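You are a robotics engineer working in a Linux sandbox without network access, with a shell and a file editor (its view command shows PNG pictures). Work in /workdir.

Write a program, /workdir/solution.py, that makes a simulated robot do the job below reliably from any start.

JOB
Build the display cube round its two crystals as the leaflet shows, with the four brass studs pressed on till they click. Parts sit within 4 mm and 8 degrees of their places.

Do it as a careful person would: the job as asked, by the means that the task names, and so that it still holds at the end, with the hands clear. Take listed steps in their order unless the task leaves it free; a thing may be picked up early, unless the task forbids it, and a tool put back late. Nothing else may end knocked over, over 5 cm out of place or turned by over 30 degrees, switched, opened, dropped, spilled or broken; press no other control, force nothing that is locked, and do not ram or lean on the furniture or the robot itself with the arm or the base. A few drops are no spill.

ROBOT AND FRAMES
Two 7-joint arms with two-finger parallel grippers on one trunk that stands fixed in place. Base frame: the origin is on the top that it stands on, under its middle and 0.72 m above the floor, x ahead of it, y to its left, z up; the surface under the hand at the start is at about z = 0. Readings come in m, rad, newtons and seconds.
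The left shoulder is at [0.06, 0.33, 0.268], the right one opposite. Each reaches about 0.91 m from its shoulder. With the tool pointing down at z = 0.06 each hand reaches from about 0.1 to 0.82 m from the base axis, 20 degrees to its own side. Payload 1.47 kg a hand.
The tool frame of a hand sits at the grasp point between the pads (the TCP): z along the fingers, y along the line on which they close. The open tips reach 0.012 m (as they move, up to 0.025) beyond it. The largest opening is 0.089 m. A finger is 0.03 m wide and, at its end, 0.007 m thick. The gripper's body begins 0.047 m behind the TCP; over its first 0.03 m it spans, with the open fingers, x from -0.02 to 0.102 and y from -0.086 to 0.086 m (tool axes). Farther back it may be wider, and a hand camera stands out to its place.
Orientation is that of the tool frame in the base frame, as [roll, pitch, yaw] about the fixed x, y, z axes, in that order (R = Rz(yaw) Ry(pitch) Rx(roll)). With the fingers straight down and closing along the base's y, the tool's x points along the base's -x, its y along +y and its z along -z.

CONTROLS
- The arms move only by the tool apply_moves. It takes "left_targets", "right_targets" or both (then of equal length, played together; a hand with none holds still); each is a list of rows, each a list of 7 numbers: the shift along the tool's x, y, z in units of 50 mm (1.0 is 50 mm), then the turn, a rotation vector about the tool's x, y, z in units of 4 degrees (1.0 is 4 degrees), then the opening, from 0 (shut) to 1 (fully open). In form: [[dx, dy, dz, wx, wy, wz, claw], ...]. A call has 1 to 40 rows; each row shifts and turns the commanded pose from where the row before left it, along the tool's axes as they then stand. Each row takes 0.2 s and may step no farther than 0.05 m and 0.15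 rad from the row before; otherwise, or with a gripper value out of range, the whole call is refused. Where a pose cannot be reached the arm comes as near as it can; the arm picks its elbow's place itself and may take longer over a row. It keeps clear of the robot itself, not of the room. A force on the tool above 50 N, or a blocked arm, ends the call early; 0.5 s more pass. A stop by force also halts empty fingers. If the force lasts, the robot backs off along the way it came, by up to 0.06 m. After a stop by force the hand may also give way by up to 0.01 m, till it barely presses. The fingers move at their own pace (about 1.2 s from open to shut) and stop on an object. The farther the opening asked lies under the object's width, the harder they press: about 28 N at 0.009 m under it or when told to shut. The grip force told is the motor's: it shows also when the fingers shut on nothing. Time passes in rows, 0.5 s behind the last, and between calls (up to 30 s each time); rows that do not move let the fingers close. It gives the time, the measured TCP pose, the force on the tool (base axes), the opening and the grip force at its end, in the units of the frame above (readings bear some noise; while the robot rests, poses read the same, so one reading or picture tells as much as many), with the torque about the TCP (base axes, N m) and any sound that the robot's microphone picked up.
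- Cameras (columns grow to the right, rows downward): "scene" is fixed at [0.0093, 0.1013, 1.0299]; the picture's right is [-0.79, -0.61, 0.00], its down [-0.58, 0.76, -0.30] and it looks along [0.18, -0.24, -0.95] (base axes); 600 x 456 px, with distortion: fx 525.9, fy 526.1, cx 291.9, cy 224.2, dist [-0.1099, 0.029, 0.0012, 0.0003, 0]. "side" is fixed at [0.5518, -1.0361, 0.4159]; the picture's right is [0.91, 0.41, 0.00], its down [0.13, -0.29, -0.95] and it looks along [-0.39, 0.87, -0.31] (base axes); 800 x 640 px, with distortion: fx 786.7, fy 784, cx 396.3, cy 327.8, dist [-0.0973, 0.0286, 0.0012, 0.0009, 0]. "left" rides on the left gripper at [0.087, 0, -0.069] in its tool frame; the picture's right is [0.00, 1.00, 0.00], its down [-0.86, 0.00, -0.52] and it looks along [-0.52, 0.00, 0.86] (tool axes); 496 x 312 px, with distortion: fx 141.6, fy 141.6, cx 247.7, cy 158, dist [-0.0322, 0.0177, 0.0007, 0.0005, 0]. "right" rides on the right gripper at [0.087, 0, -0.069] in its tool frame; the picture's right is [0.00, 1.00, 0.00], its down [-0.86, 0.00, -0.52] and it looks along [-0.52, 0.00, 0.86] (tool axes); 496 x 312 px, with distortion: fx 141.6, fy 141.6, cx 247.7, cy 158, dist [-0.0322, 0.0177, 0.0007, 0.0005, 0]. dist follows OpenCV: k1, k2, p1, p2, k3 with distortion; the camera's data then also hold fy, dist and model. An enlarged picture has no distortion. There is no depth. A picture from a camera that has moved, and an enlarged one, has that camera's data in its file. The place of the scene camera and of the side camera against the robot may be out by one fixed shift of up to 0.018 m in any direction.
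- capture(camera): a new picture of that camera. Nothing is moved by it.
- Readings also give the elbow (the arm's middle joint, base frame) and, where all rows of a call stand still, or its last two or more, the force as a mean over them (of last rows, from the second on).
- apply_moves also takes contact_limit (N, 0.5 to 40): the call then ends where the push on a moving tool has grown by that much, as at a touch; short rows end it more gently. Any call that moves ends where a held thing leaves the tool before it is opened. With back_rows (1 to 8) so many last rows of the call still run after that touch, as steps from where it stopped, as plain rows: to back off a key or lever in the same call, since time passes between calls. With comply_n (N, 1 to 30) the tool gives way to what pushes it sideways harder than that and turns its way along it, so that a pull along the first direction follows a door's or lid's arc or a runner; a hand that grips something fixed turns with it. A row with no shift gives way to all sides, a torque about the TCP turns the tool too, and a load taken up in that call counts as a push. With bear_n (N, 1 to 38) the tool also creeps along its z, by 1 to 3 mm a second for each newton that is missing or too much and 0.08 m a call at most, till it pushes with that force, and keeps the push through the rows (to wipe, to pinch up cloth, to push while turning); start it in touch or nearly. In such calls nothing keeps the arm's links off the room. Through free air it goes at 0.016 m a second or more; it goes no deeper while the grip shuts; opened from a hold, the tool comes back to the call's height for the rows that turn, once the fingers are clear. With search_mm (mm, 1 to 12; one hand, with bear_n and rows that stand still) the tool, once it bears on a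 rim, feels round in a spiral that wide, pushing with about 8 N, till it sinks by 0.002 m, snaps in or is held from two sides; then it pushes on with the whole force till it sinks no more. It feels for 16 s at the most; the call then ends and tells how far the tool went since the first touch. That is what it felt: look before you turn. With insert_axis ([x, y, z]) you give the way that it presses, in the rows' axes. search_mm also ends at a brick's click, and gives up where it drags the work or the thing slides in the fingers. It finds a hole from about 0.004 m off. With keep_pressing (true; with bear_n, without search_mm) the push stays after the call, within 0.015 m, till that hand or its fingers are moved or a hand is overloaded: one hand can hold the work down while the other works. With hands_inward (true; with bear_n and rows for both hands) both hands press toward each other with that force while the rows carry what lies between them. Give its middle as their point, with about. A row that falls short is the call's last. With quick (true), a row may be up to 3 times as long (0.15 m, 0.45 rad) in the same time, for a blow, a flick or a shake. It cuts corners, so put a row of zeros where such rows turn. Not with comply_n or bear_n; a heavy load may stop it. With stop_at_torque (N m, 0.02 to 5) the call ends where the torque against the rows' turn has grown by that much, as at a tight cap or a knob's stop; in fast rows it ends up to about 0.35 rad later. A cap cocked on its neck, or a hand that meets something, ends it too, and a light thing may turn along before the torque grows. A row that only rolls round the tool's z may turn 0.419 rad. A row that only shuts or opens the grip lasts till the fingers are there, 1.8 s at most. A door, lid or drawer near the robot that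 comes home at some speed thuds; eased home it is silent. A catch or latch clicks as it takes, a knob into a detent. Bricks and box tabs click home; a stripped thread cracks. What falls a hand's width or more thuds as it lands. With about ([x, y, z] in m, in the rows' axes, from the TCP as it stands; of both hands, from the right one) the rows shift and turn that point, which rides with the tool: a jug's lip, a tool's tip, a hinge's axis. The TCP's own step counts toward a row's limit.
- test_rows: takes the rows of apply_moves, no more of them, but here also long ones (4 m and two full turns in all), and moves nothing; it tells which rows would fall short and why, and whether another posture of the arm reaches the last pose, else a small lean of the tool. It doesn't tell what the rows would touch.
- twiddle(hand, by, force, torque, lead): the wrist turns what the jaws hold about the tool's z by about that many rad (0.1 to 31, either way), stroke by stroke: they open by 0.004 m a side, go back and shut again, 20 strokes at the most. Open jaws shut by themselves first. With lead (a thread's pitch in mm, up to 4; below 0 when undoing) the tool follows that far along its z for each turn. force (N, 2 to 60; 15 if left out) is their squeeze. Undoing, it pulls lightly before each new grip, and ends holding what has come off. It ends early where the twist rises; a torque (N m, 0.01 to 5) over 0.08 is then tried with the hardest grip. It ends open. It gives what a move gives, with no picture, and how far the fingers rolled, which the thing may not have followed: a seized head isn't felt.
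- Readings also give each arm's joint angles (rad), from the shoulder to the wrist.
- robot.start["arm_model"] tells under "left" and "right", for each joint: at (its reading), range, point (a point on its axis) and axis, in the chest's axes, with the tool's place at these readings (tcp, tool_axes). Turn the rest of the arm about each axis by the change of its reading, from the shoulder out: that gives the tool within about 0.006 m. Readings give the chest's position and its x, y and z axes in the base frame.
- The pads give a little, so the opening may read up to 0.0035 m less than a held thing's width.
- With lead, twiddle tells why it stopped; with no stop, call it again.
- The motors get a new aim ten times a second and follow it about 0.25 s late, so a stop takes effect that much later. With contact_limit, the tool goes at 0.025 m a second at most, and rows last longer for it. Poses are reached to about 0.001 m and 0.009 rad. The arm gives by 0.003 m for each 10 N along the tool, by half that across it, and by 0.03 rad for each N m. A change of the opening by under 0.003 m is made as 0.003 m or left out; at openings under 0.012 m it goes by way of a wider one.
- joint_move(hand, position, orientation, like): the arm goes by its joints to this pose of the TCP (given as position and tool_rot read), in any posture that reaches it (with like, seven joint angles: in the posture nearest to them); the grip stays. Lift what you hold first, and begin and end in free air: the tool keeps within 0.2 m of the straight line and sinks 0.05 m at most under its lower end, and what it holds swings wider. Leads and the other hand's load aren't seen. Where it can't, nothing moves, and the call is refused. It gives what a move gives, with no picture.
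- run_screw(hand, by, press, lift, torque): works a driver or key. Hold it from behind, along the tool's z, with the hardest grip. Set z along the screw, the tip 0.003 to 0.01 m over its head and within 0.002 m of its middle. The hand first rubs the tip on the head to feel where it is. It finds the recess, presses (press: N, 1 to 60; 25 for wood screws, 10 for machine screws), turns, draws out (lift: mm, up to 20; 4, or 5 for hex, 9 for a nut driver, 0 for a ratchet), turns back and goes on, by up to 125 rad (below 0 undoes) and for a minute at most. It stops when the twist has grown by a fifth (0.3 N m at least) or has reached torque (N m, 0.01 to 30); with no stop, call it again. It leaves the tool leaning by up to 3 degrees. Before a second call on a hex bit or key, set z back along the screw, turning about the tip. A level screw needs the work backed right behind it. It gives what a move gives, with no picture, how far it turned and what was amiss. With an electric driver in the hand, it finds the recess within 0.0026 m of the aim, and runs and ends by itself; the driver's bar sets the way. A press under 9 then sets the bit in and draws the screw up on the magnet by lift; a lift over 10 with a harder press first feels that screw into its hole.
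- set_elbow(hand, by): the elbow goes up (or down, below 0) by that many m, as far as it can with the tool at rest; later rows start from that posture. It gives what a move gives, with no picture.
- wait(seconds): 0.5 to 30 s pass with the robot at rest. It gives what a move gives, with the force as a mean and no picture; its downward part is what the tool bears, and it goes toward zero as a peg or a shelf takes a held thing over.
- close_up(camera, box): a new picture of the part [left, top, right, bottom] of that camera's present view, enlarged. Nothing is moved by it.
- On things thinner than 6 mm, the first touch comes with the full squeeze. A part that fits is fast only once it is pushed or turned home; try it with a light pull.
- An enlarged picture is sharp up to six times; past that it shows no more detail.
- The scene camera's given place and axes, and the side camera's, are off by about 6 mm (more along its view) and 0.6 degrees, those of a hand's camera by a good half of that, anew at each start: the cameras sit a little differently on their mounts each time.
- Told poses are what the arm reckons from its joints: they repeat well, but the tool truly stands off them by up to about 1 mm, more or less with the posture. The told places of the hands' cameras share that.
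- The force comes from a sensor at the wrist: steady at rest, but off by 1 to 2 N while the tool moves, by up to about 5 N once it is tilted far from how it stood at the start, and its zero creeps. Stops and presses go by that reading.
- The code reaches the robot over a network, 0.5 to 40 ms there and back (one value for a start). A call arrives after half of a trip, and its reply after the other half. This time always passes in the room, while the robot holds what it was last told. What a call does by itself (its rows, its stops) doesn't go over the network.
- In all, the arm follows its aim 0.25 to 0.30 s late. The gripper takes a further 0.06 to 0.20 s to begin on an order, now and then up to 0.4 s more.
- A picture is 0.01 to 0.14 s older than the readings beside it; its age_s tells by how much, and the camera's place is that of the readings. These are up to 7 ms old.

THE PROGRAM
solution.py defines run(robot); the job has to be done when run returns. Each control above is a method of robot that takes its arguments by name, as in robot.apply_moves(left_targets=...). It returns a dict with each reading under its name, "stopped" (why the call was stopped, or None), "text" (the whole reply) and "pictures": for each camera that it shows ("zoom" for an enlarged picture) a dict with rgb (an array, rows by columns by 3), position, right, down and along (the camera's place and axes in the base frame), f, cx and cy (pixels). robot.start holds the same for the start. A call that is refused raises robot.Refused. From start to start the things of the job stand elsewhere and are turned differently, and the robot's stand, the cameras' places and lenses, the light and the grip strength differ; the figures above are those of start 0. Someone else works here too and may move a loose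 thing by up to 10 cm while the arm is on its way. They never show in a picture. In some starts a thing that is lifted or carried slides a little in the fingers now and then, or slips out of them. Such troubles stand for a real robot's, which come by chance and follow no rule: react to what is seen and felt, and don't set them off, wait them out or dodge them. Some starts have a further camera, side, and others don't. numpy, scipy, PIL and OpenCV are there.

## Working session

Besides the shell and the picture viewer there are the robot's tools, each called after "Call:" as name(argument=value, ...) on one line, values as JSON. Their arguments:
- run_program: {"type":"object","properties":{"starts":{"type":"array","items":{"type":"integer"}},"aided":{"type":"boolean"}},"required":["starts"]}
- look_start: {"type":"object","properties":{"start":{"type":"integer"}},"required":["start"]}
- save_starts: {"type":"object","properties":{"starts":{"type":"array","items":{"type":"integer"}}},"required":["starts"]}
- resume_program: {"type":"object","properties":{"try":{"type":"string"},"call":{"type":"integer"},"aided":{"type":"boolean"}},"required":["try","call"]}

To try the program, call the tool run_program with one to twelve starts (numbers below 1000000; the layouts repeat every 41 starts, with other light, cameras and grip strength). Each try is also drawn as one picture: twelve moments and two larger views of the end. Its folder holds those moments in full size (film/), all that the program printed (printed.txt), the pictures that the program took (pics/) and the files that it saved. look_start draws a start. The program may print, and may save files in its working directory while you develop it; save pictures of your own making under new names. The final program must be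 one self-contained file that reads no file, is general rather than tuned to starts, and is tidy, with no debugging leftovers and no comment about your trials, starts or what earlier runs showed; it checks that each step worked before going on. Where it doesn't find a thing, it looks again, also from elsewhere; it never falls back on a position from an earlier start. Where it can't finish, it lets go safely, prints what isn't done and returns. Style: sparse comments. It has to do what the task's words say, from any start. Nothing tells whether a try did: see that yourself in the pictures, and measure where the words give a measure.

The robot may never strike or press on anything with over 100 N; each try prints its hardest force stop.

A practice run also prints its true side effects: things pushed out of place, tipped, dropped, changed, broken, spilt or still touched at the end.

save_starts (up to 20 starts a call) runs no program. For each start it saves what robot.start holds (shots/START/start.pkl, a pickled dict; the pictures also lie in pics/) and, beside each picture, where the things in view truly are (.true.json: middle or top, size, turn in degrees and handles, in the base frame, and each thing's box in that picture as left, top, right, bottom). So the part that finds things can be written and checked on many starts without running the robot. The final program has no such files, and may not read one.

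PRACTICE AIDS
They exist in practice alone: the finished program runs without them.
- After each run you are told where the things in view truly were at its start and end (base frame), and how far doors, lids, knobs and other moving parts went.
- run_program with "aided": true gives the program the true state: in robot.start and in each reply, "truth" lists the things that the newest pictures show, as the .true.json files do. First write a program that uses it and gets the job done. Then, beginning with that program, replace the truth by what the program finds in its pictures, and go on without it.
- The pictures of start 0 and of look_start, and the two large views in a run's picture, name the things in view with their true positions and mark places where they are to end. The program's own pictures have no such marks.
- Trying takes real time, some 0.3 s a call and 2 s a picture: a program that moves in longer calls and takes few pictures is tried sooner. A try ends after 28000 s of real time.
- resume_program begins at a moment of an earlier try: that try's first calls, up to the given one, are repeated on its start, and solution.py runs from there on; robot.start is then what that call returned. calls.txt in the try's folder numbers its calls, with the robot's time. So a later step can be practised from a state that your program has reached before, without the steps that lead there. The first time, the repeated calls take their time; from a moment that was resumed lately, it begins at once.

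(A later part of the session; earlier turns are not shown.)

```bash
cd /workdir && cat src/f_world.py src/h_move.py
```

```text
# ---------------------------------------------------------------- the work place

# tool: the tool in the part's frame; away: the straight way out from there; posture: the arm at that way's far end.
Way = namedtuple("Way", "cost arm grip yaw tilt tool away opening posture")
ROOMY, TIGHT, AWKWARD = range(3)  # how little room a plan makes do with
STEEP = (0, .2, -.2, .35, -.35, .5, -.5, .65, -.65, .8, .95, 1.1)


class Bench:
    """The robot, the things round it, and the ways to reach them."""

    def __init__(self, robot):
        self.robot = robot
        self.arms = left, right = [Arm(robot, name) for name in HANDS]
        left.other, right.other = right, left
        shoulders = [arm.kin.shoulder for arm in self.arms]
        left.stand = right.stand = self.stand = stand_blocks(shoulders)
        left.guard = right.guard = guard_balls(shoulders)
        self.parts, self.lost, self.builders = [], [], []
        self.rng = np.random.default_rng(0)

    def every(self, kind):
        return [p for p in self.parts if p.kind.base is kind]

    def the(self, kind):
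        return next(iter(self.every(kind)), None)

    def holder(self, part):
        return next((arm for arm in self.arms if arm.load and arm.load.part is part), None)

    def shift(self, part, pose):
        """Notes a part's new pose; what is built on the plinth goes along with that."""
        change, part.pose = pose @ inv(part.pose), pose
        for p in self.parts if part.kind is PLINTH else ():
            p.pose = change @ p.pose if p.placed else p.pose

    def blinds(self, view, posture=None):
        """The robot as balls that may hide things from this camera."""
        balls = [[.006 - .224 * z, 0, .1 + z, .034] for z in np.arange(0, .7, .03)]
        balls += [[-.14, 0, .8, .09], [0, 0, .02, .056], [0, 0, .07, .05]]
        balls += [[x, 0, .1, .036] for x in (-.07, -.035, .03, .055)]
        for arm in self.arms:
            x, y, _ = arm.kin.shoulder
            balls += [[x, y, z, .056] for z in (.04, .08, .12, .16)] + [[x, y, 0, .07], [x - .065, y, .025, .04]]
            balls += list((arm.body(posture)[:len(LINK)] if arm is view.arm else arm.body()) + [0, 0, 0, .008])
            if arm.load:
                load, T = arm.load.part.kind.balls(), view.tool if arm is view.arm else arm.T
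                balls += list(np.c_[put(T @ arm.load.pose, load[:, :3]), load[:, 3] + .005])
        balls = np.array(balls)
        return balls[norm(balls[:, :3] - view.T[:3, 3]) > balls[:, 3] + .01]

    def walls(self):
        """Bounds the work place, which lies before the leaflet: what is behind and beside it is kept clear of."""
        blocks = [block(frame(), (-1.35, 0, 0), (2, 6, 4))]
        if self.the(SHEET) is None:
            return blocks + [block(frame(), (1.6, 0, 0), (2, 6, 4)), block(frame(), (0, 1.47, 0), (6, 2, 4))]
        T = self.the(SHEET).pose
        left = min(-.6, put(inv(T), self.arms[0].kin.shoulder)[0] - .14)
        return blocks + [block(T, (0, 1.1, 0), (6, 2, 4)), block(T, (left - 1, 0, 0), (2, 6, 4)),
                         block(T, (1.66, 0, 0), (2, 3, .32)), block(T, (1.55, 0, 0), (2, .26, .62))]

    def obstacles(self, without=None, above=0.0):
        blocks = [b for p in self.parts if p is not without and not self.holder(p) for b in p.blocks()] + self.walls()
        return [b for b in blocks if inv(b[0])[2, 3] + np.abs(b[0][:3, 2]) @ b[1] > above]

    def resting(self, arm):
        """A folded posture, turned as far out of the other arm's way as the room allows."""
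        q = np.tile(vec(0, -.5, 0, 1.9, 0, 1.74, 0), (9, 1))
        q[:, 0] = np.linspace(-1.2, .4, 9)
        space = Space(arm, self.obstacles(), MAX_GAP, alone=True)
        return q[np.argmax(np.minimum(space.room(q), .012))]

    def way(self, arm, part, pose, grip, yaws, tilt, level=ROOMY):
        """The best way for this hand to come in on the part standing at pose, or None."""
        if norm(pose[:2, 3] - arm.kin.shoulder[:2]) > .9:
            return None
        things, other = self.obstacles(part, pose[2, 3] + grip.tips - .001), self.resting(arm.other)
        tools = np.array([grasp(grip, yaw, tilt) for yaw in yaws])
        allowed = [all(norm((T - B)[:3, 3]) > .012 or norm(turn_between(T, B)) > .22 for B in arm.barred)
                   for T in pose @ tools]
        for opening in ([grip.width + .016], [grip.width + .009], [grip.width + .009, MAX_GAP])[level]:
            closing = [hand_balls(gap) for gap in np.arange(grip.width, opening - .02, .014)]
            space = Space(arm, things, opening, np.vstack(closing) if closing else None,
                          .004 if level == ROOMY else .0015, other)
            free = np.flatnonzero((space.hand_room(pose @ tools) > 0) & allowed)
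            for i, q, cost in space.postures(pose @ tools[free], arm.q)[:10]:
                goal = pose @ tools[free[i]]
                slanted = [-goal[:3, 2]] if abs(tilt) > .25 and pose[2, 3] < .005 else []
                for direction in [UP] + slanted:
                    away = part.kind.lift * direction
                    outside = space.slide(q, moved(goal, away))
                    if outside is not None and all(np.abs(outside - bad).max() > .3 for bad in arm.shunned):
                        return Way(cost, arm, grip, yaws[free[i]], tilt, tools[free[i]], away, opening, outside)
        return None

    @staticmethod
    def yaws(yaw, level=ROOMY):
        return np.linspace(0, 2 * np.pi, (12, 36, 72)[level], False) if yaw is None else [yaw, yaw + np.pi]

    def carry_plan(self, part, target, arms, level, relay=False):
        """The best way to pick the part such that the same grip can also set it down at target."""
        kind, best, price = part.kind, None, np.inf
        for tilt in STEEP if relay or level == AWKWARD else kind.tilts:
            for arm in arms:
                for rank, grip in enumerate([*kind.grips, *(kind.spare_grips if relay else ())]):
                    extra = 2 * abs(tilt) + .5 * rank
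                    pick = extra + .4 < price and self.way(arm, part, part.pose, grip, self.yaws(grip.yaw, level),
                                                           tilt, level)
                    if not pick or pick.cost + extra + .2 > price:
                        continue
                    place = self.way(arm, part, target, grip, self.yaws(None if relay else grip.yaw), tilt,
                                     min(level, TIGHT))
                    if place and pick.cost + place.cost + extra < price:
                        best, price = pick, pick.cost + place.cost + extra
        return best

    def free_spots(self, part):
        """Open places on the table, first those that a hand can come to in the most ways."""
        x, y = np.meshgrid(np.arange(-.42, .48, .02), np.arange(-.5, -.14, .02))
        spots = put(self.the(SHEET).pose, np.c_[x.ravel(), y.ravel(), np.full(x.size, .004)])
        things = self.obstacles(part)
        room = np.min([distance(b, spots) for b in things + self.stand], 0) - part.kind.radius
        folded = np.min([norm(spots[:, :2] - at) for at in ([0, 0], *[a.kin.shoulder[:2] for a in self.arms])], 0)
        worth = np.minimum(room, .06) + .3 * np.minimum(folded, .22) - .05 * norm(spots - self.the(PLINTH).at)
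        chosen = []
        for k in np.argsort(-worth):
            if room[k] > .02 and len(chosen) < 12 and all(norm(spots[k] - spots[c]) > .05 for c in chosen):
                chosen.append(k)
        turns = [down(yaw, tilt) for yaw in self.yaws(None)[::2] for tilt in (-.3, 0, .5, .9)]
        spaces = [Space(arm, things, .05, other=self.resting(arm.other)) for arm in self.builders]
        for k in chosen:
            goals = [frame(spots[k] + .03 * UP, R) for R in turns]
            ways = {i for space in spaces for i, _, _ in space.postures(goals, self.resting(self.arms[0]))}
            worth[k] += .15 * len(ways) / len(turns)
        return [flat(*spots[k, :2]) for k in sorted(chosen, key=lambda k: -worth[k])[:6]]

    def in_reach(self, part, level):
        return any(self.way(arm, part, part.pose, grip, self.yaws(grip.yaw, level), tilt, level)
                   for tilt in STEEP for arm in self.arms for grip in [*part.kind.grips, *part.kind.spare_grips])

    def relay_plan(self, part, target, level):
        """For a part that no one grip can bring to its place: a way to pick it, and a spot to take it from anew."""
        home = part.pose
        for spot in self.free_spots(part) if self.in_reach(part, level) else ():
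            part.pose = spot
            onward = self.carry_plan(part, target, self.builders, level)
            part.pose = home
            pick = onward and self.carry_plan(part, spot, self.arms, level, relay=True)
            if pick:
                return pick, spot
        return None, None

    def plan(self, parts, target):
        """One of the parts, a way to pick it, and the spot where it must first be set down, if any."""
        for level in (ROOMY, TIGHT, AWKWARD):
            for part in parts:
                pick = self.carry_plan(part, target, self.builders, level)
                if pick:
                    return part, pick, None
            for part in parts:
                pick, spot = (None, None) if part.kind.upright_pane else self.relay_plan(part, target, level)
                if pick:
                    return part, pick, spot
        raise Trouble(f"no hand can take the {parts[0].kind.name}")

    def shift_plan(self, part, spots):
        """The part, a way to pick it, and one of the spots to take it to."""
        for level in (ROOMY, TIGHT, AWKWARD):
            for spot in spots:
                pick = self.carry_plan(part, spot, self.arms, level, relay=True)
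                if pick:
                    return part, pick, spot
        raise Trouble(f"no hand can take the {part.kind.name}")

    def turn_plan(self, part):
        """A way to pick a fallen part, and a spot and tilt of the hand at which it will be nearer to upright."""
        (grip,), spots = part.kind.grips, self.free_spots(part)
        tilts = np.linspace(0 if grip.corner else -.42, 1.08, 7)
        turns = {(a, np.clip(b - a, -part.kind.lean, part.kind.lean)) for a in tilts for b in tilts if a != b}
        for start, turn in sorted(turns, key=lambda t: (-round(abs(t[1]), 3), t[1] < 0, abs(t[0]))):
            for level, arm in [(level, arm) for level in (ROOMY, TIGHT, AWKWARD) for arm in self.builders]:
                yaws = self.yaws(None, level) if part.kind.round else [np.pi * (turn < 0)]
                pick = self.way(arm, part, part.pose, grip, yaws, start, level)
                for spot in spots[:3] if pick else ():
                    if self.way(arm, part, spot, grip, self.yaws(None), start + turn):
                        return part, pick, spot, start + turn
        raise Trouble(f"no hand can take the fallen {part.kind.name}")


# ---------------------------------------------------------------- moving about

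class Mover(Bench):
    def space(self, arm, margin):
        load = None
        if arm.load:
            load = arm.load.part.kind.balls()
            load[:, :3] = put(arm.load.pose, load[:, :3])
        return Space(arm, self.obstacles(arm.load and arm.load.part), load=load, margin=margin)

    def confirm_hold(self, arm):
        if arm.load and not arm.holding():
            part, arm.load = arm.load.part, None
            part.pose = flat(*arm.T[:2, 3])
            log("  DROPPED", part.kind.name, mm(arm.T), arm.reply["stopped"])  # DEBUG
            raise Lost(part)

    def travel(self, arm, posture):
        """Takes the arm, with what it holds, to this posture by a clear route."""
        for _ in range(4):
            path = (self.space(arm, .012).route(arm.q, posture, self.rng)
                    or self.space(arm, .006).route(arm.q, posture, self.rng))
            if path is None:
                break
            there = arm.swing(path, self.space(arm, .006))
            self.confirm_hold(arm)
            if there:
                return
        arm.shunned.append(posture)
        raise NoWay(f"the {arm.name} arm finds no way")

    def rise(self, arm):
        """Takes the hand straight up from among the things, as far as that is clear."""
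        for height in (.2, .16, .12):
            goal = moved(arm.T, (height - arm.T[2, 3]) * UP)
            if height > arm.T[2, 3] + .01 and self.space(arm, 0).slide(arm.q, goal) is not None:
                arm.glide(goal)
                return

    def make_room(self, arm):
        rest = self.resting(arm.other)
        if np.abs(arm.other.q - rest).max() > .2:
            if Space(arm.other, []).room(rest)[0] < .01:
                self.travel(arm, self.resting(arm))
            self.travel(arm.other, rest)

    def stations(self, arm):
        """Postures from which the camera sees the plinth from all round, from near and far."""
        space = Space(arm, self.obstacles(), MAX_GAP, margin=.012, other=self.resting(arm.other))
        near, over, far = (0, vec(.05, 0, .085)), (.6, vec(0, 0, .15)), (.3, vec(-.05, 0, .29))
        chosen = []
        for k, first in enumerate((near, over, far, near, over, near, far, over)):
            goals = [frame(self.the(PLINTH).at + (RIM + rise) * UP - R @ back, R)
                     for tilt, back in (first, near, over) for rise in (0, .04)
                     for R in [down(k * np.pi / 4 + d, tilt) for d in (0, .3, -.3)]]
            found = space.postures(goals, chosen[-1] if chosen else arm.q)
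            chosen += [min(found, key=lambda f: f[2] + .1 * f[0])[1]] if found else []
        return chosen

    def calibrate(self, arm):
        """Finds how the hand's camera sits on its mount, by looking at the plinth from several sides."""
        plinth = self.the(PLINTH)
        stations = self.stations(arm)
        if len(stations) < 4:
            return
        self.make_room(arm)
        arm.grip(MAX_GAP)
        sights, known, height = [], plinth.pose, 0.0
        for k, posture in enumerate(sorted(stations, key=lambda q: q[6])):
            self.travel(arm, posture)
            view = arm.zoom(round_about(plinth.corners(), .012))
            pose, quality = seek_plinth(view, moved(plinth.pose, height * UP))
            snap("cal", view, (PLINTH.shape, pose))  # DEBUG
            log("cal", arm.name, mm(pose), round(quality, 2))  # DEBUG
            if quality > .7:
                sights.append((view, match(PLINTH.shape, view, pose, .001)))
                plinth.pose, height = flat(*pose[:2, 3], yaw_of(pose)), pose[2, 3]
            elif k > len(sights) or len(stations) == 4:
                raise Lost(plinth)
        spread = vec(.004, .004, .006, .008, .008, .008, .01, .01, .001, .002, .002, .05)

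        def errors(x):
            pose, mount = plinth.pose @ nudge(x[6:] * spread[6:]), nudge(x[:6] * spread[:6])
            return np.concatenate([.3 * x] + [.3 * misfit(v, pose, m, v.told @ mount) for v, m in sights])

        best = least_squares(errors, np.zeros(12), loss="soft_l1", f_scale=.5)
        log("mount", best.x * spread * 1e3, np.median(np.abs(best.fun)) / .3, np.percentile(np.abs(best.fun), 90) / .3)  # DEBUG
        if np.percentile(np.abs(best.fun), 85) > .3 * 1.6:
            raise Lost(plinth)
        arm.mount = best.x[:6] * spread[:6]
        seen = plinth.pose @ nudge(best.x[6:] * spread[6:])
        shift = seen[:3, 3] - known[:3, 3]
        if not self.builders or norm(shift) > .005:
            shift[:2] = 0
        arm.bias = arm.bias + shift
        arm.T, arm.aim = moved(arm.T, -shift), moved(arm.aim, -shift)
        plinth.pose = flat(*(seen[:3, 3] - shift)[:2], yaw_of(seen))
        log("bias", arm.bias * 1e3, mm(plinth.pose))  # DEBUG
        self.builders.append(arm)
```

```bash
cd /workdir && cat src/hh_find.py src/g_see.py
```

```text
# ---------------------------------------------------------------- looking round

BIG, PANES, SMALL = (PLINTH, RACK, TOP), (MIRROR, SIDE), (TALL, SQUAT, STUD, CLIP)
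KIT = BIG + PANES + SMALL


class Finder(Mover):
    def look(self, view, table=None):
        return Look(view, self.blinds(view), table)

    def first_look(self):
        """Finds the leaflet, which marks out the work place."""
        looks = [self.look(View(self.robot.start["pictures"][a.name], a)) for a in self.arms]
        looks.append(self.look(View(self.robot.start["pictures"]["scene"])))
        ahead = norm((GRID[..., :2] - [.3, 0]) / [.4, .8]) < 1
        plinth = scan(PLINTH, looks, ahead, 1)[0][1]
        found = [sweep(SHEET.shape, [look.view for look in looks], pose, (.1, .03), .01, np.radians(range(-8, 9, 2)))
                 for _, pose in scan(SHEET, looks, ahead & (norm(GRID - plinth[:3, 3]) < .6), 3)]
        self.parts.append(Part(SHEET, max(found, key=lambda f: f[0])[1]))

    def in_view(self, view, cells, posture=None):
        """Which of these places on the table the camera shows well."""
        eye = view.T[:3, 3]
        seen = view.inside(view.pixels(cells), 8) & (norm(cells - eye) < 1.6 * eye[2])
        seen &= in_sight(view, cells, self.blinds(view, posture) + [0, 0, 0, .012])
        for part in self.parts:
            if part.kind.height > .06 and not self.holder(part):
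                seen &= ~part.kind.shape.bulk.hides(put(inv(part.pose), cells), put(inv(part.pose), eye))
        return seen

    def next_outlook(self, cells, wanted, used):
        """The arm and posture whose camera shows most of what is wanted, from a place not used yet."""
        sheet, best = self.the(SHEET).pose, (0.0, None, None)
        for arm in self.arms:
            spots = [put(sheet, [x, y, .38]) for x in np.arange(-.3, .5, .13) for y in (-.24, -.36, -.48, -.6)]
            spots = [p for p in spots if .18 < norm(p[:2] - arm.kin.shoulder[:2]) < .56
                     and all(norm(p - eye) > .05 for eye in used)]
            turns = [down(yaw_of(sheet) + k * np.pi / 2, .8) for k in range(4)]
            goals = [frame(p - R @ arm.eye[:3, 3], R) for p in spots for R in turns]
            tried = set()
            for i, q, cost in self.space(arm, .02).postures(goals, arm.q):
                if i not in tried:
                    tried.add(i)
                    gain = wanted @ self.in_view(arm.camera_at(goals[i]), cells, q) / (1.5 + cost)
                    best = max(best, (gain, arm, q), key=lambda b: b[0])
        return best[1:]

    def look_round(self, near=None):
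        """Pictures of the work place from one outlook after another: the whole view and its enlarged parts."""
        x, y = np.meshgrid(np.arange(-.42, .56, .025), np.arange(-.68, -.04, .025))
        cells = put(self.the(SHEET).pose, np.c_[x.ravel(), y.ravel(), np.full(x.size, .005)])
        cells = cells[np.min([distance(b, cells) for b in self.stand + self.the(SHEET).blocks()], 0) > 0]
        wanted, used = np.where(cells[:, 0] > -.02, 1.0, .2), []
        if near is not None:
            wanted *= np.where(norm(cells[:, :2] - near[:2]) < .14, 1, .03)
        for arm in self.arms:
            self.rise(arm)
        for _ in range(9):
            arm, posture = self.next_outlook(cells, wanted, used)
            if arm is None:
                return
            used.append(put(arm.kin.fk(posture), arm.eye[:3, 3]))
            try:
                self.travel(arm, posture)
            except NoWay:
                continue
            whole = self.look(arm.view())
            seen = self.in_view(whole.view, cells)
            uv, size, tiles = whole.view.pixels(cells), whole.view.size * .36, []
            least = .02 * (wanted @ seen)
            for corner in np.stack(np.meshgrid(*[[0, .32, .64]] * 2), -1).reshape(-1, 2) * whole.view.size:
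                inside = seen & ((uv > corner + 2) & (uv < corner + size - 2)).all(1)
                if wanted @ inside > least:
                    tiles.append(self.look(arm.view([*map(float, corner), *map(float, corner + size)]), whole.table))
            around = whole.view.pixels(round_about(np.vstack([cells, cells + .03 * UP]), .015))
            wanted[seen] *= np.where(whole.view.inside(around).reshape(8, -1).all(0), .15, .7)[seen]
            log("outlook", arm.name, mm(whole.view.T), len(tiles), (wanted > .5).sum(), arm.reply["time"])  # DEBUG
            yield whole, tiles

    def work_zone(self, points):
        x, y, _ = np.moveaxis(put(inv(self.the(SHEET).pose), points), -1, 0)
        return (x > -.5) & (x < .58) & (y > -.75) & (y < .06) & (points[..., 0] > -.09)

    def spot_big(self, kind, whole, tiles):
        views = [tile.view for tile in tiles]
        turns = [a + b for a in (-6, -3, 0, 3, 6) for b in range(0, 360, {PLINTH: 180, RACK: 90, TOP: 360}[kind])]
        last = [(.5, p.pose) for p in self.lost if p.kind is kind]
        for score, pose in scan(kind, [whole], self.work_zone(GRID), 2) + last:
            if score > .25:
                seen = align(kind, views, pose, .036, .004, turns)
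                yield seen._replace(merit=seen.merit * np.sqrt(score))

    def spot_panes(self, rack, tiles):
        """The panes that stand in the slots of a rack at this pose."""
        for kind, slot in zip((MIRROR, SIDE, SIDE), SLOTS):
            seen = align(kind, [tile.view for tile in tiles], rack @ slot, .01, .002, (-2, 0, 2))
            if seen.merit > .2:
                yield seen._replace(pose=rack @ slot)

    def spot_small(self, tile):
        view = tile.view
        bare = view.open & (tile.fine(self.work_zone(tile.ground)) > .5)
        for part in self.parts:
            if part.placed or part.kind.base not in SMALL:
                bare &= ~silhouette(view, part.kind.shape.bodies, part.pose, .003)
        for kind, blob, middle in tile.blobs(bare):
            at = view.on_level(middle, .55 * kind.height)[0]
            seen = align(kind, [view], flat(*at[:2]), .008, .001, [0] if kind.round else range(0, 180, 10))
            shape = silhouette(view, kind.shape.solids, seen.pose)
            if shape.any() and bare[shape].mean() > .75 and blob[shape].mean() > .22:
                yield seen._replace(merit=seen.merit * shape[blob].mean() ** 2)

    def spot_fallen(self, kind, tile):
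        """Where this kind may lie, any way up: on the table or on one of the big parts."""
        view = tile.view
        for under in [None] + [p for p in self.parts if p.kind in BIG and not self.holder(p)]:
            if under is None:
                z, bare = 0.0, tile.fine(self.work_zone(tile.ground)) > .5
                covers = [(p.kind.shape.bodies, p.pose) for p in self.parts]
            else:
                z = under.at[2] + SURFACE[under.kind]
                bare = silhouette(view, [brick(*under.kind.body[0][:2], 0, .015)], moved(under.pose, SURFACE[under.kind] * UP))
                covers = [([s for s in p.kind.shape.solids if s.rings[..., 2].max() > SURFACE.get(p.kind, 0)], p.pose)
                          for p in self.parts]
            for solids, pose in covers:
                bare &= ~silhouette(view, solids, pose, .002)
            bare &= view.open
            for tint, blob, middle in tile.blobs(bare, z) if bare.sum() > 400 else ():
                if tint is kind or {tint, kind} == {STUD, SQUAT}:
                    for form in kind.forms:
                        at = view.on_level(middle, z + form.height / 2)[0]
                        seen = align(form, [view], flat(*at[:2], 0, z), .008, .002)
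                        shape = silhouette(view, form.shape.solids, seen.pose)
                        yield seen._replace(merit=seen.merit * shape[blob].mean() * min(4 * blob[shape].mean(), 1))

    def screens(self, without=None):
        return [(s, p.pose) for p in self.parts if p.placed and p is not without for s in p.kind.shape.solids] + [
            (s, a.T @ a.load.pose) for a in self.arms if a.load and a.load.part is not without
            for s in a.load.part.kind.shape.solids]

    def close_views(self, kind, pose):
        """Enlarged pictures, from two sides, of where such a part may be."""
        points = round_about(put(pose, kind.shape.corners), .025)
        at, back = points.mean(0), .075 + max(kind.radius, kind.height / 2)
        goals = [frame(at - R @ vec(0, 0, back + rise), R) for rise in (0, .05, .11, .17)
                 for tilt in (.1, .45, -.2) for R in [down(yaw, tilt) for yaw in self.yaws(None)]]
        views, screens = [], self.screens()
        for arm in sorted(self.builders, key=lambda a: norm(a.T[:3, 3] - at)):
            eyes = np.array([put(goal, arm.eye[:3, 3]) for goal in goals])
            usable = np.array([not any(s.hides(put(inv(T), [at]), put(inv(T), eye)) for s, T in screens) for eye in eyes])
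            space = Space(arm, self.obstacles(), MAX_GAP, margin=.012, other=self.resting(arm.other))
            while len(views) < 2:
                for view in views:
                    usable &= norm(unit(eyes - at) - unit(view.T[:3, 3] - at)) > .55
                found = [(cost + .012 * i, q) for i, q, cost in space.postures(goals, arm.q) if usable[i]]
                if not found:
                    break
                self.make_room(arm)
                arm.grip(MAX_GAP)
                self.travel(arm, min(found, key=lambda f: f[0])[1])
                views.append(arm.zoom(points))
        return views

    def examine(self, kind, pose):
        """Looks closely for a part that rests near pose, any way up; gives it, or None."""
        views, screens = self.close_views(kind, pose), self.screens()
        if kind is TOP:
            found = [align(TOP, views, moved(pose, rise * UP), .03, .003, range(-20, 21, 2), screens) for rise in (0, .007, .014)]
            start = max(found, key=lambda s: s.merit).pose
            pose, quality = fit(TOP.shape, views, start, (.004, .004, .004, .08, .08, .04), (.006, .004, .002, .001), screens)
            found = [Sighting(quality - .2, TOP, pose)]
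        else:
            turns = None if kind in SMALL else [0]
            found = [align(form, views, pose, .015, min(.001 + .03 * form.radius, .002), turns, screens) for form in kind.forms]
        merit, form, pose = max(found, key=lambda s: s.merit)
        log("  examine", kind.name, [(round(np.degrees(s.kind.lean)), round(s.merit, 2)) for s in found], mm(pose), terr(form, pose))  # DEBUG
        [snap("examine " + kind.name, view, (form.shape, pose)) for view in views]  # DEBUG
        if merit > .3 and all(norm(pose[:3, 3] - p.at) > .012 for p in self.every(kind)):
            return Part(form, pose)
        return None

    def search(self, kind, near):
        """Looks round for a small part that has been moved or has fallen."""
        tried = [p.at for p in self.parts if p.kind.base in SMALL]
        for _, tiles in self.look_round(near):
            keep("look_%d" % max(a.reply["time"] for a in self.arms), [_, *tiles])  # DEBUG
            for merit, form, pose in sorted((s for t in tiles for s in self.spot_fallen(kind, t)), key=lambda s: -s.merit):
                if merit > .2 and all(norm(pose[:3, 3] - at) > .016 for at in tried):
                    log("  guess", round(merit, 2), round(np.degrees(form.lean)), mm(pose), terr(form, pose))  # DEBUG
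                    tried.append(pose[:3, 3])
                    part = self.examine(kind, pose)
                    if part:
                        return part
        raise Trouble(f"can't find the {kind.name}")

    def missing(self, kinds):
        return [kind for kind in kinds if len(self.every(kind)) < kind.count]

    def adopt(self, sightings, least):
        """Takes the best sightings for parts, as long as they are short of the kit and stand free."""
        for merit, kind, pose in sorted(sightings, key=lambda s: -s.merit):
            log("   seen", kind.name, round(merit, 2), mm(pose)) if merit > .12 and self.lost and kind is self.lost[0].kind else 0  # DEBUG
            gap = .018 if kind in SMALL else .04
            if merit > least and self.missing([kind]) and all(
                    norm(pose[:3, 3] - p.at) > gap for p in self.parts if (p.kind in SMALL) == (kind in SMALL)):
                self.parts.append(Part(kind, pose))

    def renew_rack(self, outlooks):
        """Finds the rack together with the panes that are still in it."""
        out = sum(p.placed or self.holder(p) is not None for p in self.parts if p.kind in PANES)
        found = []
        for whole, tiles in outlooks:
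            for rack in self.spot_big(RACK, whole, tiles):
                panes = list(self.spot_panes(rack.pose, tiles))
                found += [(rack.merit + sum(p.merit for p in panes), [rack, *panes])] * (len(panes) + out == len(SLOTS))
        if found:
            self.parts = [p for p in self.parts if p.placed or self.holder(p) or p.kind not in (RACK, *PANES)]
            self.parts += [Part(s.kind, s.pose) for s in max(found, key=lambda f: f[0])[1]]

    def recognise(self, outlooks, fresh):
        """Adds the missing parts from these pictures; tells whether the kit is complete then."""
        self.adopt([s for kind in self.missing((PLINTH, TOP)) for o in fresh for s in self.spot_big(kind, *o)], .18)
        if self.missing(PANES):
            self.renew_rack(fresh)
        if self.missing(SMALL) and not self.missing(BIG):
            self.adopt([s for _, tiles in outlooks for tile in tiles for s in self.spot_small(tile)], .28)
        return not self.missing(KIT)

    def survey(self, near=None):
        """Looks round till all of the kit is found; gives the pictures."""
        outlooks = []
        for outlook in self.look_round(near):
            outlooks.append(outlook)
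            keep("look_%d" % self.arms[0].other.reply["time"] + "_%d" % self.arms[0].reply["time"], [outlook[0], *outlook[1]]) if near is not None else 0  # DEBUG
            if self.recognise(outlooks, [outlook]):
                return outlooks
        raise Trouble("can't find the " + ", the ".join(kind.name for kind in self.missing(KIT)))

    def review(self, outlooks):
        """Goes through the pictures again, now that the cameras' mounts are known."""
        sheet, known = self.the(SHEET), self.parts
        views = [tile.view for _, tiles in outlooks for tile in tiles]
        pose, quality = fit(SHEET.shape, views, sheet.pose, (.01, .01, 1e-5, 1e-5, 1e-5, .02), (.015, .01, .006))
        log("leaflet", mm(sheet.pose), mm(pose), quality)  # DEBUG
        sheet.pose = pose if quality > .5 else sheet.pose
        self.parts = [sheet, self.the(PLINTH)]
        if not self.recognise(outlooks, outlooks):
            self.parts = known

    def find_again(self, hints):
        """Finds the first of the lost parts, trying these poses before looking round."""
        part, kind = self.lost[0], self.lost[0].kind.base
        self.parts = [p for p in self.parts if p is not part]
        for arm in self.arms:
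            self.rise(arm)
        found = next(filter(None, (self.examine(kind, pose) for pose in hints)), None)
        if found or kind in SMALL:
            self.parts.append(found or self.search(kind, part.at))
        else:
            self.survey(part.at)
        if kind is PLINTH:
            found = self.the(PLINTH)
            self.parts[self.parts.index(found)] = part
            self.shift(part, found.pose)
        del self.lost[0]

    def prepare(self):
        self.first_look()
        for _ in range(4):
            self.parts, self.builders = [self.the(SHEET)], []
            outlooks = self.survey()
            log("surveyed", *[(p.kind.name[:2], terr(p.kind, p.pose)) for p in self.parts])  # DEBUG
            try:
                for arm in self.arms:
                    self.calibrate(arm)
            except (Lost, NoWay) as trouble:
                log("LOST", trouble)  # DEBUG
                continue
            self.review(outlooks)
            log("reviewed", *[(p.kind.name[:2], terr(p.kind, p.pose)) for p in self.parts])  # DEBUG
            return
        raise Trouble("the plinth can't be measured")


# ---------------------------------------------------------------- finding things in pictures

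CELL = .005
GRID = np.stack(np.meshgrid(np.arange(-.25, 1.0, CELL), np.arange(-1.0, 1.0, CELL), [0.0]), -1)[:, :, 0]
SURFACE = {PLINTH: FLOOR, RACK: RACK_FLOOR, TOP: GLASS}
TABLE = vec(.06, -.15, 4.7)
TINTS = {  # red, blue and brightness against the table's, and their spreads
    PLINTH: ((-.1, .17, -.6), (.07, .08, .45)), RACK: ((.16, -.22, .3), (.07, .11, .45)),
    TOP: ((-.17, .11, .3), (.06, .07, .45)), SHEET: ((-.075, .11, .28), (.04, .05, .3))}


def hidden(eye, points, balls):
    """Which points lie behind any of the balls, seen from eye."""
    rays, centres = (points - eye).astype(np.float32), (balls[:, :3] - eye).astype(np.float32)
    along = unit(rays) @ centres.T
    aside = (centres ** 2).sum(1) - along ** 2
    return ((along > 0) & (along < norm(rays)[:, None] + balls[:, 3]) & (aside < balls[:, 3] ** 2)).any(1)


def in_sight(view, points, balls):
    eye = view.T[:3, 3]
    seen = ~hidden(eye, points, balls)
    for solid, T in gripper_screens(view):
        seen &= ~solid.hides(put(inv(T), points), put(inv(T), eye))
    return seen


def silhouette(view, solids, pose, margin=0.0):
    mask = np.zeros(view.rgb.shape[:2], np.uint8)
    for solid in solids:
        points = round_about(put(pose, solid.rings.reshape(-1, 3)), margin)
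        if (put(inv(view.T), points)[:, 2] > .01).all():
            cv2.fillConvexPoly(mask, cv2.convexHull(view.pixels(points).round().astype(np.int32)), 1)
    return mask > 0


class Look:
    """A picture, where the robot leaves it open, and its colours against the table's."""

    def __init__(self, view, balls, table=None):
        self.view = view
        uv = np.stack(np.meshgrid(*[np.arange(1.5, n, 4) for n in view.size]), -1)
        self.ground = view.on_level(uv, 0.0).reshape(*uv.shape[:2], 3)
        seen = in_sight(view, self.ground.reshape(-1, 3), balls).reshape(uv.shape[:2])
        view.open = self.fine(cv2.erode(seen.astype(np.float32), np.ones((3, 3)))) > .5
        tone = np.dstack([*view.chroma(), np.log(cv2.GaussianBlur(view.layer("bright"), (0, 0), .7) + 14)])
        if table is None:
            samples = self.coarse(tone)[seen & (norm((self.ground[..., :2] - [.22, 0]) / [.24, .6]) < 1)]
            table = np.median(np.vstack([samples, TABLE]), 0)
            for width in (.07, .05, .04):
                alike = samples[norm(samples[:, :2] - table[:2]) < width]
                table = np.median(alike, 0) if len(alike) > 20 else table
        self.table, self.tone = table, (tone - table).astype(np.float32)

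    def fine(self, image):
        return cv2.resize(image.astype(np.float32), self.view.rgb.shape[1::-1])

    def coarse(self, image):
        return cv2.resize(image.astype(np.float32), self.ground.shape[1::-1], interpolation=cv2.INTER_AREA)

    def likeness(self, centre, spread):
        return np.exp(-.25 * (((self.tone - centre) / spread) ** 2).sum(-1) ** 1.5).astype(np.float32)

    def from_above(self, image, z):
        uv = self.view.pixels(GRID + z * UP).astype(np.float32)
        return cv2.remap(image * self.view.open, uv[..., 0], uv[..., 1], cv2.INTER_LINEAR)

    def blobs(self, bare, z=0.0):
        """Patches of a bare surface at height z that differ in colour from what is round them: kind, pixels, middle."""
        tone, share, table = self.coarse(self.tone), self.coarse(bare), np.median(self.tone[bare], 0) if z else 0
        for spread in (3, 1.5, 1):
            weight = share * np.exp(-norm((tone - table) / vec(.04, .05, .25) / spread) ** 2 / 2) + 1e-6
            table = cv2.GaussianBlur(tone * weight[..., None], (0, 0), 5) / cv2.GaussianBlur(weight, (0, 0), 5)[..., None]
        red, blue, bright = np.moveaxis(cv2.GaussianBlur(self.tone - self.fine(table), (0, 0), 1), -1, 0)
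        tints = {TALL: (blue > .3) & (red > .08), STUD: red - blue > .22,
                 CLIP: (blue - red > .11 - np.maximum(bright - .2, 0) / 3) & (np.abs(blue + red - .1) < .16) & (bright > -.35)}
        for kind, tint in tints.items():
            tint = cv2.morphologyEx((tint & bare).astype(np.uint8), cv2.MORPH_CLOSE, np.ones((3, 3)))
            _, labels, stats, middles = cv2.connectedComponentsWithStats(tint)
            depths = put(inv(self.view.T), self.view.on_level(middles, z + .012))[:, 2]
            areas = stats[:, cv2.CC_STAT_AREA] * (depths / self.view.f[0]) ** 2
            for k in np.flatnonzero((areas[1:] > 6e-5) & (areas[1:] < 3e-3)) + 1:
                yield SQUAT if kind is STUD and areas[k] > 6.5e-4 else kind, labels == k, middles[k]


def patches(kind):
    """Level oblongs (z, size x, size y, middle y, weight) that show the kind's colour, or the table round it."""
    if kind is SHEET:
        found = [(0, .42, .04, -.12, -1.5)]
        for z in (.02, .06, .11, .18):
            y = put(LEAFLET, [0, z / LEAFLET[2, 1], 0])[1]
            found += [(z, .42, .025, y, 2), (z, .5, .025, y, -1)]
        return found
    x, y, *_ = kind.body[0]
    return [(SURFACE[kind], *patch) for patch in ((x, y, 0, 2), (x + .05, y + .05, 0, -1))]


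def scan(kind, looks, allowed, count=4):
    """The poses on the table at which the pictures show most of the kind's colour and least round it."""
    shapes = patches(kind)
    evidence = [look.likeness(*TINTS[kind]) - look.likeness(0, (.045, .055, .5)) for look in looks]
    maps = {}
    for z in {s[0] for s in shapes}:
        seen = sum(look.from_above(np.ones_like(e), z) for look, e in zip(looks, evidence))
        maps[z] = sum(look.from_above(e, z) for look, e in zip(looks, evidence)) / np.maximum(seen, 1)
    reach = int((kind.radius + .05) / CELL)
    cells = np.stack(np.meshgrid(*[np.arange(-reach, reach + 1) * CELL] * 2), -1)
    yaws = np.radians(np.arange(-165, -14, 5) if kind is SHEET else np.arange(0, 180, 5))
    scores = []
    for yaw in yaws:
        local = cells @ rz(yaw)[:2, :2]
        kernels = {z: sum(w * (np.abs(local - [0, y]) < vec(sx, sy) / 2).all(-1)
                          for level, sx, sy, y, w in shapes if level == z).astype(np.float32) for z in maps}
        scores.append(sum(cv2.filter2D(maps[z], -1, k, borderType=cv2.BORDER_CONSTANT) for z, k in kernels.items())
                      / sum(np.abs(k).sum() for k in kernels.values()))
    best, turn = np.where(allowed, np.max(scores, 0), -1), np.argmax(scores, 0)
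    found = []
    for _ in range(count):
        k = np.unravel_index(best.argmax(), best.shape)
        found.append((best[k], flat(*GRID[k][:2], yaws[turn[k]])))
        best[norm(GRID - GRID[k]) < .05] = -1
    return found


Sighting = namedtuple("Sighting", "merit kind pose")


def align(kind, views, pose, reach, step, turns=None, screens=()):
    """Seeks a part near pose by its edges; turns are in degrees, and all round if left out."""
    if turns is None:
        turns = [0] if kind.round else np.arange(0, 360, min(80 * step / kind.radius, 15))
    score, pose = sweep(kind.shape, views, pose, reach, step, np.radians(turns), screens)
    give = (2 * step, 2 * step, 1e-5, 1e-5, 1e-5, 1e-5 if kind.round else .06)
    windows = (.001 + 1.2 * step, .0008 + .7 * step, .001 + .5 * step)
    pose, quality = fit(kind.shape, views, pose, give, windows, screens)
    return Sighting(score * quality, kind, pose)


def seek_plinth(view, pose):
    """The plinth's pose as told by a camera whose mount may be well off, in depth too; and the fit's quality."""
    best = pose, 0.0
    for rise in (0, .005, -.005, .01, -.01, .015, -.015):
        _, start = sweep(PLINTH.shape, [view], moved(pose, rise * UP), .024, .003, np.radians([-4, 0, 4]))
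        found = fit(PLINTH.shape, [view], start, (.01, .01, .006, .01, .01, .05), (.006, .004, .003, .002, .001))
        best = max(best, found, key=lambda f: f[1])
        if best[1] > .85:
            break
    return best


def slide_between(shape, pose, before, after):
    """How far a held part has sunk between two pictures from the hand, and how alike they then are."""
    fingers = silhouette(before, [solid for solid, _ in gripper_screens(before)[1:]], before.tool, .0008)
    v, u = 2 * np.array(np.nonzero((silhouette(before, shape.solids, pose, .0008) & ~fingers)[::2, ::2]))
    if len(v) < 50:
        return 0.0, 0.0
    eye, rays = before.T[:3, 3], before.rays(np.c_[u, v])
    depth = np.min([solid.depths(put(inv(pose), eye), rays @ pose[:3, :3]) for solid in shape.solids], 0)
    hit = depth < 1
    u, v, points = u[hit], v[hit], eye + rays[hit] * depth[hit, None]
    old, new = (np.sqrt(norm(view.slopes("any", 1.5)[1])) for view in (before, after))
    slides, alike = np.arange(-.004, .0201, .00025), []
    for slide in slides:
        x, y = before.pixels(points - slide * UP).round().clip(0, before.size - 1).astype(int).T
        alike.append(np.corrcoef(old[v, u], new[y, x])[0, 1])
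    best = np.argmax(np.nan_to_num(alike) - 5 * np.abs(slides))
    return slides[best], alike[best]
```

```bash
cd /workdir && cat src/b_plan.py; cat lg.sh; cat off.py
```

```text
def tip_of(gap):
    """How far the finger tips reach past the TCP."""
    return np.sqrt(.055 ** 2 - (gap / 2 - .009) ** 2) - .030


def hand_balls(gap):
    tip, half = tip_of(gap), gap / 2
    wide = gap / MAX_GAP
    elbow = vec(.046 + .031 * wide, -.047 - .025 * wide ** 2)
    balls = [[.086, 0, -.079, .021], [.058, 0, -.102, .012], [-.04, 0, -.103, .026], [0, 0, -.15, .043]]
    for s in (-1, 1):
        balls += [[x, s * (half + .0035), tip - .0038, .0038] for x in (-.012, -.004, .004, .012)]
        balls += [[x, s * (half + .0085), tip - z, .0085] for x in (-.007, .007) for z in (.016, .03, .044)]
        balls += [[0, s * elbow[0], elbow[1], .013],
                  [0, s * (elbow[0] + half + .012) / 2, (elbow[1] + tip - .047) / 2, .013],
                  [0, s * .017, -.112, .04], [.008, s * .025, -.07, .028], [-.008, s * .025, -.07, .028]]
    return vec(*balls)


def block(T, centre, size, round_=0.0):
    """An obstacle: a box with its upright edges rounded."""
    return inv(T @ frame(centre)), vec(*size) / 2, round_


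def drum(T, z0, z1, radius):
    return block(T, (0, 0, (z0 + z1) / 2), (2 * radius, 2 * radius, z1 - z0), radius)


def distance(obstacle, points):
    back, half, r = obstacle
    d = np.abs(put(back, points)) - half
    x, y = d[..., 0] + r, d[..., 1] + r
    side = np.hypot(np.maximum(x, 0), np.maximum(y, 0)) + np.minimum(np.maximum(x, y), 0) - r
    z = d[..., 2]
    return np.hypot(np.maximum(side, 0), np.maximum(z, 0)) + np.minimum(np.maximum(side, z), 0)


def stand_blocks(shoulders):
    blocks = [drum(frame(), 0, .047, .049), drum(frame(), 0, .09, .04),
              block(frame(), (-.008, 0, .1), (.17, .054, .026), .005),
              drum(frame((.006, 0, .1), rot([0, -.22, 0])), 0, .8, .023),
              block(frame(), (-.13, 0, .8), (.16, .2, .16))]
    for x, y, _ in shoulders:
        blocks += [drum(flat(x, y), 0, .17, .048), drum(flat(x, y), 0, .013, .064),
                   block(flat(x, y), (-.06, 0, .03), (.07, .055, .04))]
    return blocks


def guard_balls(shoulders):
    """The zones round the arms' feet that the robot itself won't let a hand into."""
    return np.vstack([vec([.017, 0, .06, .07], [.009, 0, .13, .061], [.005, 0, .16, .061], [.003, 0, .19, .064])
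                      + [x, y, 0, 0] for x, y, _ in shoulders])


# ---------------------------------------------------------------- motion

MAX_GAP = .0888
JOINT_MARGIN = .16


class Space:
    """What one arm has to keep clear of, at one moment."""

    def __init__(self, arm, things, gap=None, load=None, margin=.004, other=None, alone=False):
        self.kin, self.things, self.margin = arm.kin, things, margin
        self.stand, self.guard, self.shunned = arm.stand, arm.guard, arm.shunned
        self.hand = hand_balls(arm.gap if gap is None else gap)
        self.fingers = len(self.hand)
        if load is not None:
            self.hand = np.vstack([self.hand, load])
        self.other = vec([0, 0, 9, 0]) if alone else arm.other.body(other)

    def hand_points(self, T):
        return np.einsum("nij,kj->nki", T[:, :3, :3], self.hand[:, :3]) + T[:, None, :3, 3]

    @staticmethod
    def apart(points, radii, blocks):
        room = np.full(len(points), 1.0)
        low, high = points.min((0, 1)), points.max((0, 1))
        for b in blocks:
            if distance(b, (low + high) / 2) < norm(high - low) / 2 + .12:
                room = np.minimum(room, (distance(b, points) - radii).min(1))
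        return room

    def hand_room(self, T):
        """Clearance of the gripper and its load beyond the margin; below 0 is too close."""
        points, r = self.hand_points(T), self.hand[:, 3]
        spare = np.where(r > .01, .004, 0) + self.margin
        floor = (points[..., 2] - r - np.where(r > .01, .008, 0))[:, :self.fingers].min(1)
        if self.margin > .005:
            floor = np.minimum(floor, (points[..., 2] - r).min(1) - self.margin)
        guarded = norm(points[:, :self.fingers, None] - self.guard[:, :3]) - self.guard[:, 3] - r[:self.fingers, None]
        return np.minimum.reduce([self.apart(points, r + spare, self.things),
                                  self.apart(points, r + spare + .001, self.stand),
                                  guarded.min((1, 2)) - min(self.margin, .006) + .0015,
                                  np.where(floor > 0, 1, floor)])

    def room(self, q):
        q = np.atleast_2d(q)
        links, T = self.kin.balls(q)
        r = LINK_BALLS[:, 4]
        big = self.hand[:, 3] > .008
        moving = np.concatenate([links, self.hand_points(T)[:, big]], 1)
        size = np.r_[r, self.hand[big, 3]]
        index = np.r_[LINK, np.full(big.sum(), 7)]
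        arm = LINK >= 2
        rooms = [self.hand_room(T), links[:, arm, 2].min(1) - .08,
                 self.apart(links[:, arm], r[arm] + .012, self.things),
                 self.apart(links[:, arm], r[arm] + .008, self.stand),
                 (norm(moving[:, :, None] - self.other[:, :3]) - size[:, None] - self.other[:, 3]).min((1, 2)) - .024]
        for near, far in ((LINK <= 2, index >= 5), (LINK == 1, index == 4), ((LINK == 3) | (LINK == 4), index == 7)):
            gaps = norm(links[:, near, None] - moving[:, None, far]) - r[near, None] - size[far]
            rooms.append(gaps.min((1, 2)) - .021)
        return np.minimum.reduce(rooms)

    def postures(self, goals, now):
        """For each goal, clear postures that reach it: (goal's index, posture, cost), cheapest first."""
        if not len(goals):
            return []
        kin = self.kin
        seeds, owner = [], []
        for i, T in enumerate(goals):
            x, y, _ = (put(T, [0, 0, -.24]) - kin.shoulder) * kin.mirror
            heading, reach = np.arctan2(y, x), np.hypot(x, y)
            lean, bend = np.interp(reach, [.1, .4, .7], [-.6, .1, 1.1]), np.interp(reach, [.1, .4, .7], [2.8, 2.1, .7])
            trials = [[heading - s, lean, s, bend, 0, 1.2, 0] for s in (0, .7, -.7)]
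            trials += [[heading - s * .6, .9, s * 1.7, bend, -s * .9, 1.5, 0] for s in (1, -1)]
            seeds += trials + [now]
            owner += [i] * (len(trials) + 1)
        seeds, owner = np.array(seeds), np.array(owner)
        goals = np.array(goals)[owner]
        seeds[:, 0] = np.clip(wrap(seeds[:, 0]), -2.8, 2.8)
        rel = kin.fk(seeds)[:, :3, :3].transpose(0, 2, 1) @ goals[:, :3, :3]
        roll = np.arctan2(rel[:, 1, 0] - rel[:, 0, 1], rel[:, 0, 0] + rel[:, 1, 1])
        seeds[:, 6] = np.clip(wrap(seeds[:, 6] + roll * kin.mirror[1]), -2.8, 2.8)
        q, ok = kin.ik(goals, seeds, slack=JOINT_MARGIN)
        ok &= (q[:, 3] > .5) & (q[:, 3] < 2.8) & (np.abs(q[:, 4]) < 2.2) & (np.abs(q[:, 2]) < 2.4) & (np.abs(q[:, 5]) > .15)
        for posture in self.shunned:
            ok &= np.abs(q - posture).max(1) > .3
        q, owner = q[ok], owner[ok]
        if not len(q):
            return []
        room = self.room(q)
        edge = np.minimum(q - kin.low, kin.high - q).min(1)
        cost = (.06 * np.abs(q - now) @ vec(1, 1, 1, 1, .6, .6, .4) + .15 * np.abs(q[:, 2]) + .1 * np.abs(q[:, 4])
                + 25 * np.maximum(.025 - room, 0) + 2 * np.maximum(.4 - edge, 0) + np.maximum(.9 - q[:, 3], 0))
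        return [(owner[k], q[k], cost[k]) for k in np.argsort(cost) if room[k] > 0]

    def slide(self, q, goal):
        """The posture after a straight move to goal, or None if that isn't clear."""
        start = self.kin.fk(q)
        steps = int(max(norm(goal[:3, 3] - start[:3, 3]) / .015, norm(turn_between(start, goal)) / .1)) + 1
        path = []
        for k in range(1, steps + 1):
            new, ok = self.kin.ik(between(start, goal, k / steps), q, steps=12, slack=0)
            if not ok[0] or np.abs(new[0] - q).max() > .3:
                return None
            q = new[0]
            path.append(q)
        path = np.array(path)
        edge = np.minimum(path - self.kin.low, self.kin.high - path).min()
        return q if edge > JOINT_MARGIN - .05 and q[3] > .4 and self.room(path).min() > 0 else None

    def route(self, start, goal, rng):
        """Clear joint-space waypoints from start to goal, or None."""
        ends = np.minimum(self.room([start, goal]), 0) - .0005
        lowest = min(self.kin.fk([start, goal])[:, 2, 3].min() - .015, .2)

        def clear(a, b):
            n = int(np.abs(b - a) @ vec(.7, .7, .4, .5, .25, .3, .1) / .02) + 2
            q = np.linspace(a, b, n)
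            need = np.minimum(np.where(norm(q - start) < .5, ends[0], 0), np.where(norm(q - goal) < .5, ends[1], 0))
            T = self.kin.fk(q)
            if T[:, 2, 2].max() > .3 or T[:, 2, 3].min() < lowest:
                return False
            return all((self.room(q[k::4]) >= need[k::4]).all() for k in range(min(4, n)))

        def shorten(path):
            out = [path[0]]
            while len(path) > 1:
                k = next(k for k in range(len(path) - 1, 0, -1) if k == 1 or clear(path[0], path[k]))
                out.append(path[k])
                path = path[k:]
            return out

        def raised(q, dz):
            up, ok = self.kin.ik(moved(self.kin.fk(q), dz * UP), q, slack=JOINT_MARGIN)
            return up[0] if ok[0] else q

        if clear(start, goal):
            return [start, goal]
        for height in (.12, .18, .24, .32):
            path = [start, *(raised(q, max(height - self.kin.fk(q)[2, 3], 0)) for q in (start, goal)), goal]
            if all(clear(a, b) for a, b in zip(path, path[1:])):
                return shorten(path)
        trees = [([start], [-1]), ([goal], [-1])]
        low = np.maximum(np.minimum(start, goal) - .9, self.kin.low + JOINT_MARGIN)
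        high = np.minimum(np.maximum(start, goal) + .9, self.kin.high - JOINT_MARGIN)

        def grow(tree, target, reach):
            k = int(np.argmin(norm(np.array(tree[0]) - target)))
            d = target - tree[0][k]
            new = tree[0][k] + d * min(1, reach / (norm(d) + 1e-9))
            if self.room(new)[0] <= 0 or not clear(tree[0][k], new):
                return False
            tree[0].append(new)
            tree[1].append(k)
            return True

        def trace(tree):
            k, path = len(tree[0]) - 1, []
            while k >= 0:
                path.append(tree[0][k])
                k = tree[1][k]
            return path

        for n in range(700):
            a, b = trees[n % 2], trees[1 - n % 2]
            if grow(a, rng.uniform(low, high), rng.choice([.3, .6, 1.2])) and grow(b, a[0][-1], 99):
                return shorten(trace(trees[0])[::-1] + trace(trees[1])[1:])
        return None


def turn_between(A, B):
    return rotvec(A[:3, :3].T @ B[:3, :3])


def between(A, B, t):
    return frame(A[:3, 3] + t * (B[:3, 3] - A[:3, 3]), A[:3, :3] @ rot(t * turn_between(A, B)))
#!/bin/bash
sed -E 's/: the force on the tool changed.*//; s/stopped in row ([0-9]+) \((left|right) hand\)/stop\1/; s/-0\.0\b/0/g; s/\b0\.0\b/0/g; s/ +/ /g; s/\[ /[/g' /workdir/runs/$1/log.txt | cut -c1-${W:-170}
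import time,sys
from dev import *
import lib
from lib import *
class R: pass
NAMES={'cube plinth':PLINTH,'tall crystal':TALL,'squat crystal':SQUAT,'mirror pane':MIRROR,'side pane':SIDE,'chrome clip':CLIP,'top pane':TOP,'brass stud':STUD,'display cube leaflet':SHEET,'pane holder':RACK}
def true_parts(th):
    P=[]
    for t in th:
        k=NAMES.get(t['name'])
        if k is None or any(p.kind is k and norm(p.at[:2]-t['centre'][:2])<.005 for p in P): continue
        P.append(Part(k,flat(*t['centre'][:2],np.radians(t['yaw'])+(np.pi/2 if k is MIRROR else 0),t['foot_top_z'][0])))
    g=lambda k:[p for p in P if p.kind is k]
    if not g(RACK):
        m=g(MIRROR)[0]; d=m.pose[:3,0]*np.sign(m.pose[:3,0]@(m.at-g(SIDE)[0].at)); c=m.at-.1*d
        P.append(Part(RACK,flat(c[0],c[1],np.arctan2(d[1],d[0])-np.pi/2)))
    return P
def bench(s,cls=None):
    r=R(); r.start=start(s); b=(cls or Bench)(r); b.parts=true_parts(truth(s)); b.builders=list(b.arms)
    if not b.the(SHEET): b.parts.append(Part(SHEET,flat(.596,round((b.the(RACK).at[1]*.5+b.the(TOP).at[1]*.5)-.02,1),-np.pi/2)))
    return b
def places(b):
    P=b.the(PLINTH).pose
    o=[(TALL,flat(-RING_X,RING_Y,0,FLOOR)),(SQUAT,flat(RING_X,RING_Y,0,FLOOR)),(MIRROR,flat(0,BACK_Y,np.pi/2,FLOOR))]+[(SIDE,flat(x,0,0,FLOOR)) for x in(-SIDE_X,SIDE_X)]
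    o+=[(CLIP,flat(x,y,0,.118)) for x in(-SIDE_X,SIDE_X) for y in(-TAB_Y,TAB_Y)]+[(TOP,flat(0,0,0,.134))]+[(STUD,flat(x,y,0,.139)) for x in(-SIDE_X,SIDE_X) for y in(-TAB_Y,TAB_Y)]
    return [(k,P@T) for k,T in o]
if __name__=='__main__':
  for s in map(int,sys.argv[1:]):
    b=bench(s,Job); t0=time.time(); out=[]
    for a in b.arms: a.q=b.resting(a)
    ns=[len(b.stations(a)) for a in b.arms]; b.builders=[a for a,n in zip(b.arms,ns) if n>=4]; out.append(str(ns))
    for k,T in places(b):
        ps=sorted([p for p in b.every(k) if not p.placed],key=lambda p:norm(p.at-T[:3,3])); p=ps[0]
        try: p,w,spot=b.plan(ps,T); tag=('' if spot is None else '*')+('W' if w.opening>.08 else '')+('!' if w.opening-w.grip.width<.01 else '')+('p' if w.grip in k.spare_grips else '')
        except Trouble: w=None
        out.append(f"{k.name[0]}{tag}{w.arm.name[0].upper()}{w.tilt or ''}" if w else f"{k.name[:2]}:FAIL{p.at[:2].round(3)}")
        p.pose,p.placed=T,True
    print(s,' '.join(out),'%.0fs'%(time.time()-t0),flush=True)
def kept(run,s,n,b):
    arms={a.name:a for a in b.arms}; out=[]
    for d,hand,table in pickle.load(open(f'/workdir/runs/{run:03d}_start{s}/look{n}.pkl','rb')):
        v=View.__new__(View); v.__dict__.update(d); v.cache={}; v.arm=arms.get(hand); op=v.open
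        l=Look(v,vec([0,0,9,0]),table); v.open=op; out.append(l)
    return out
```

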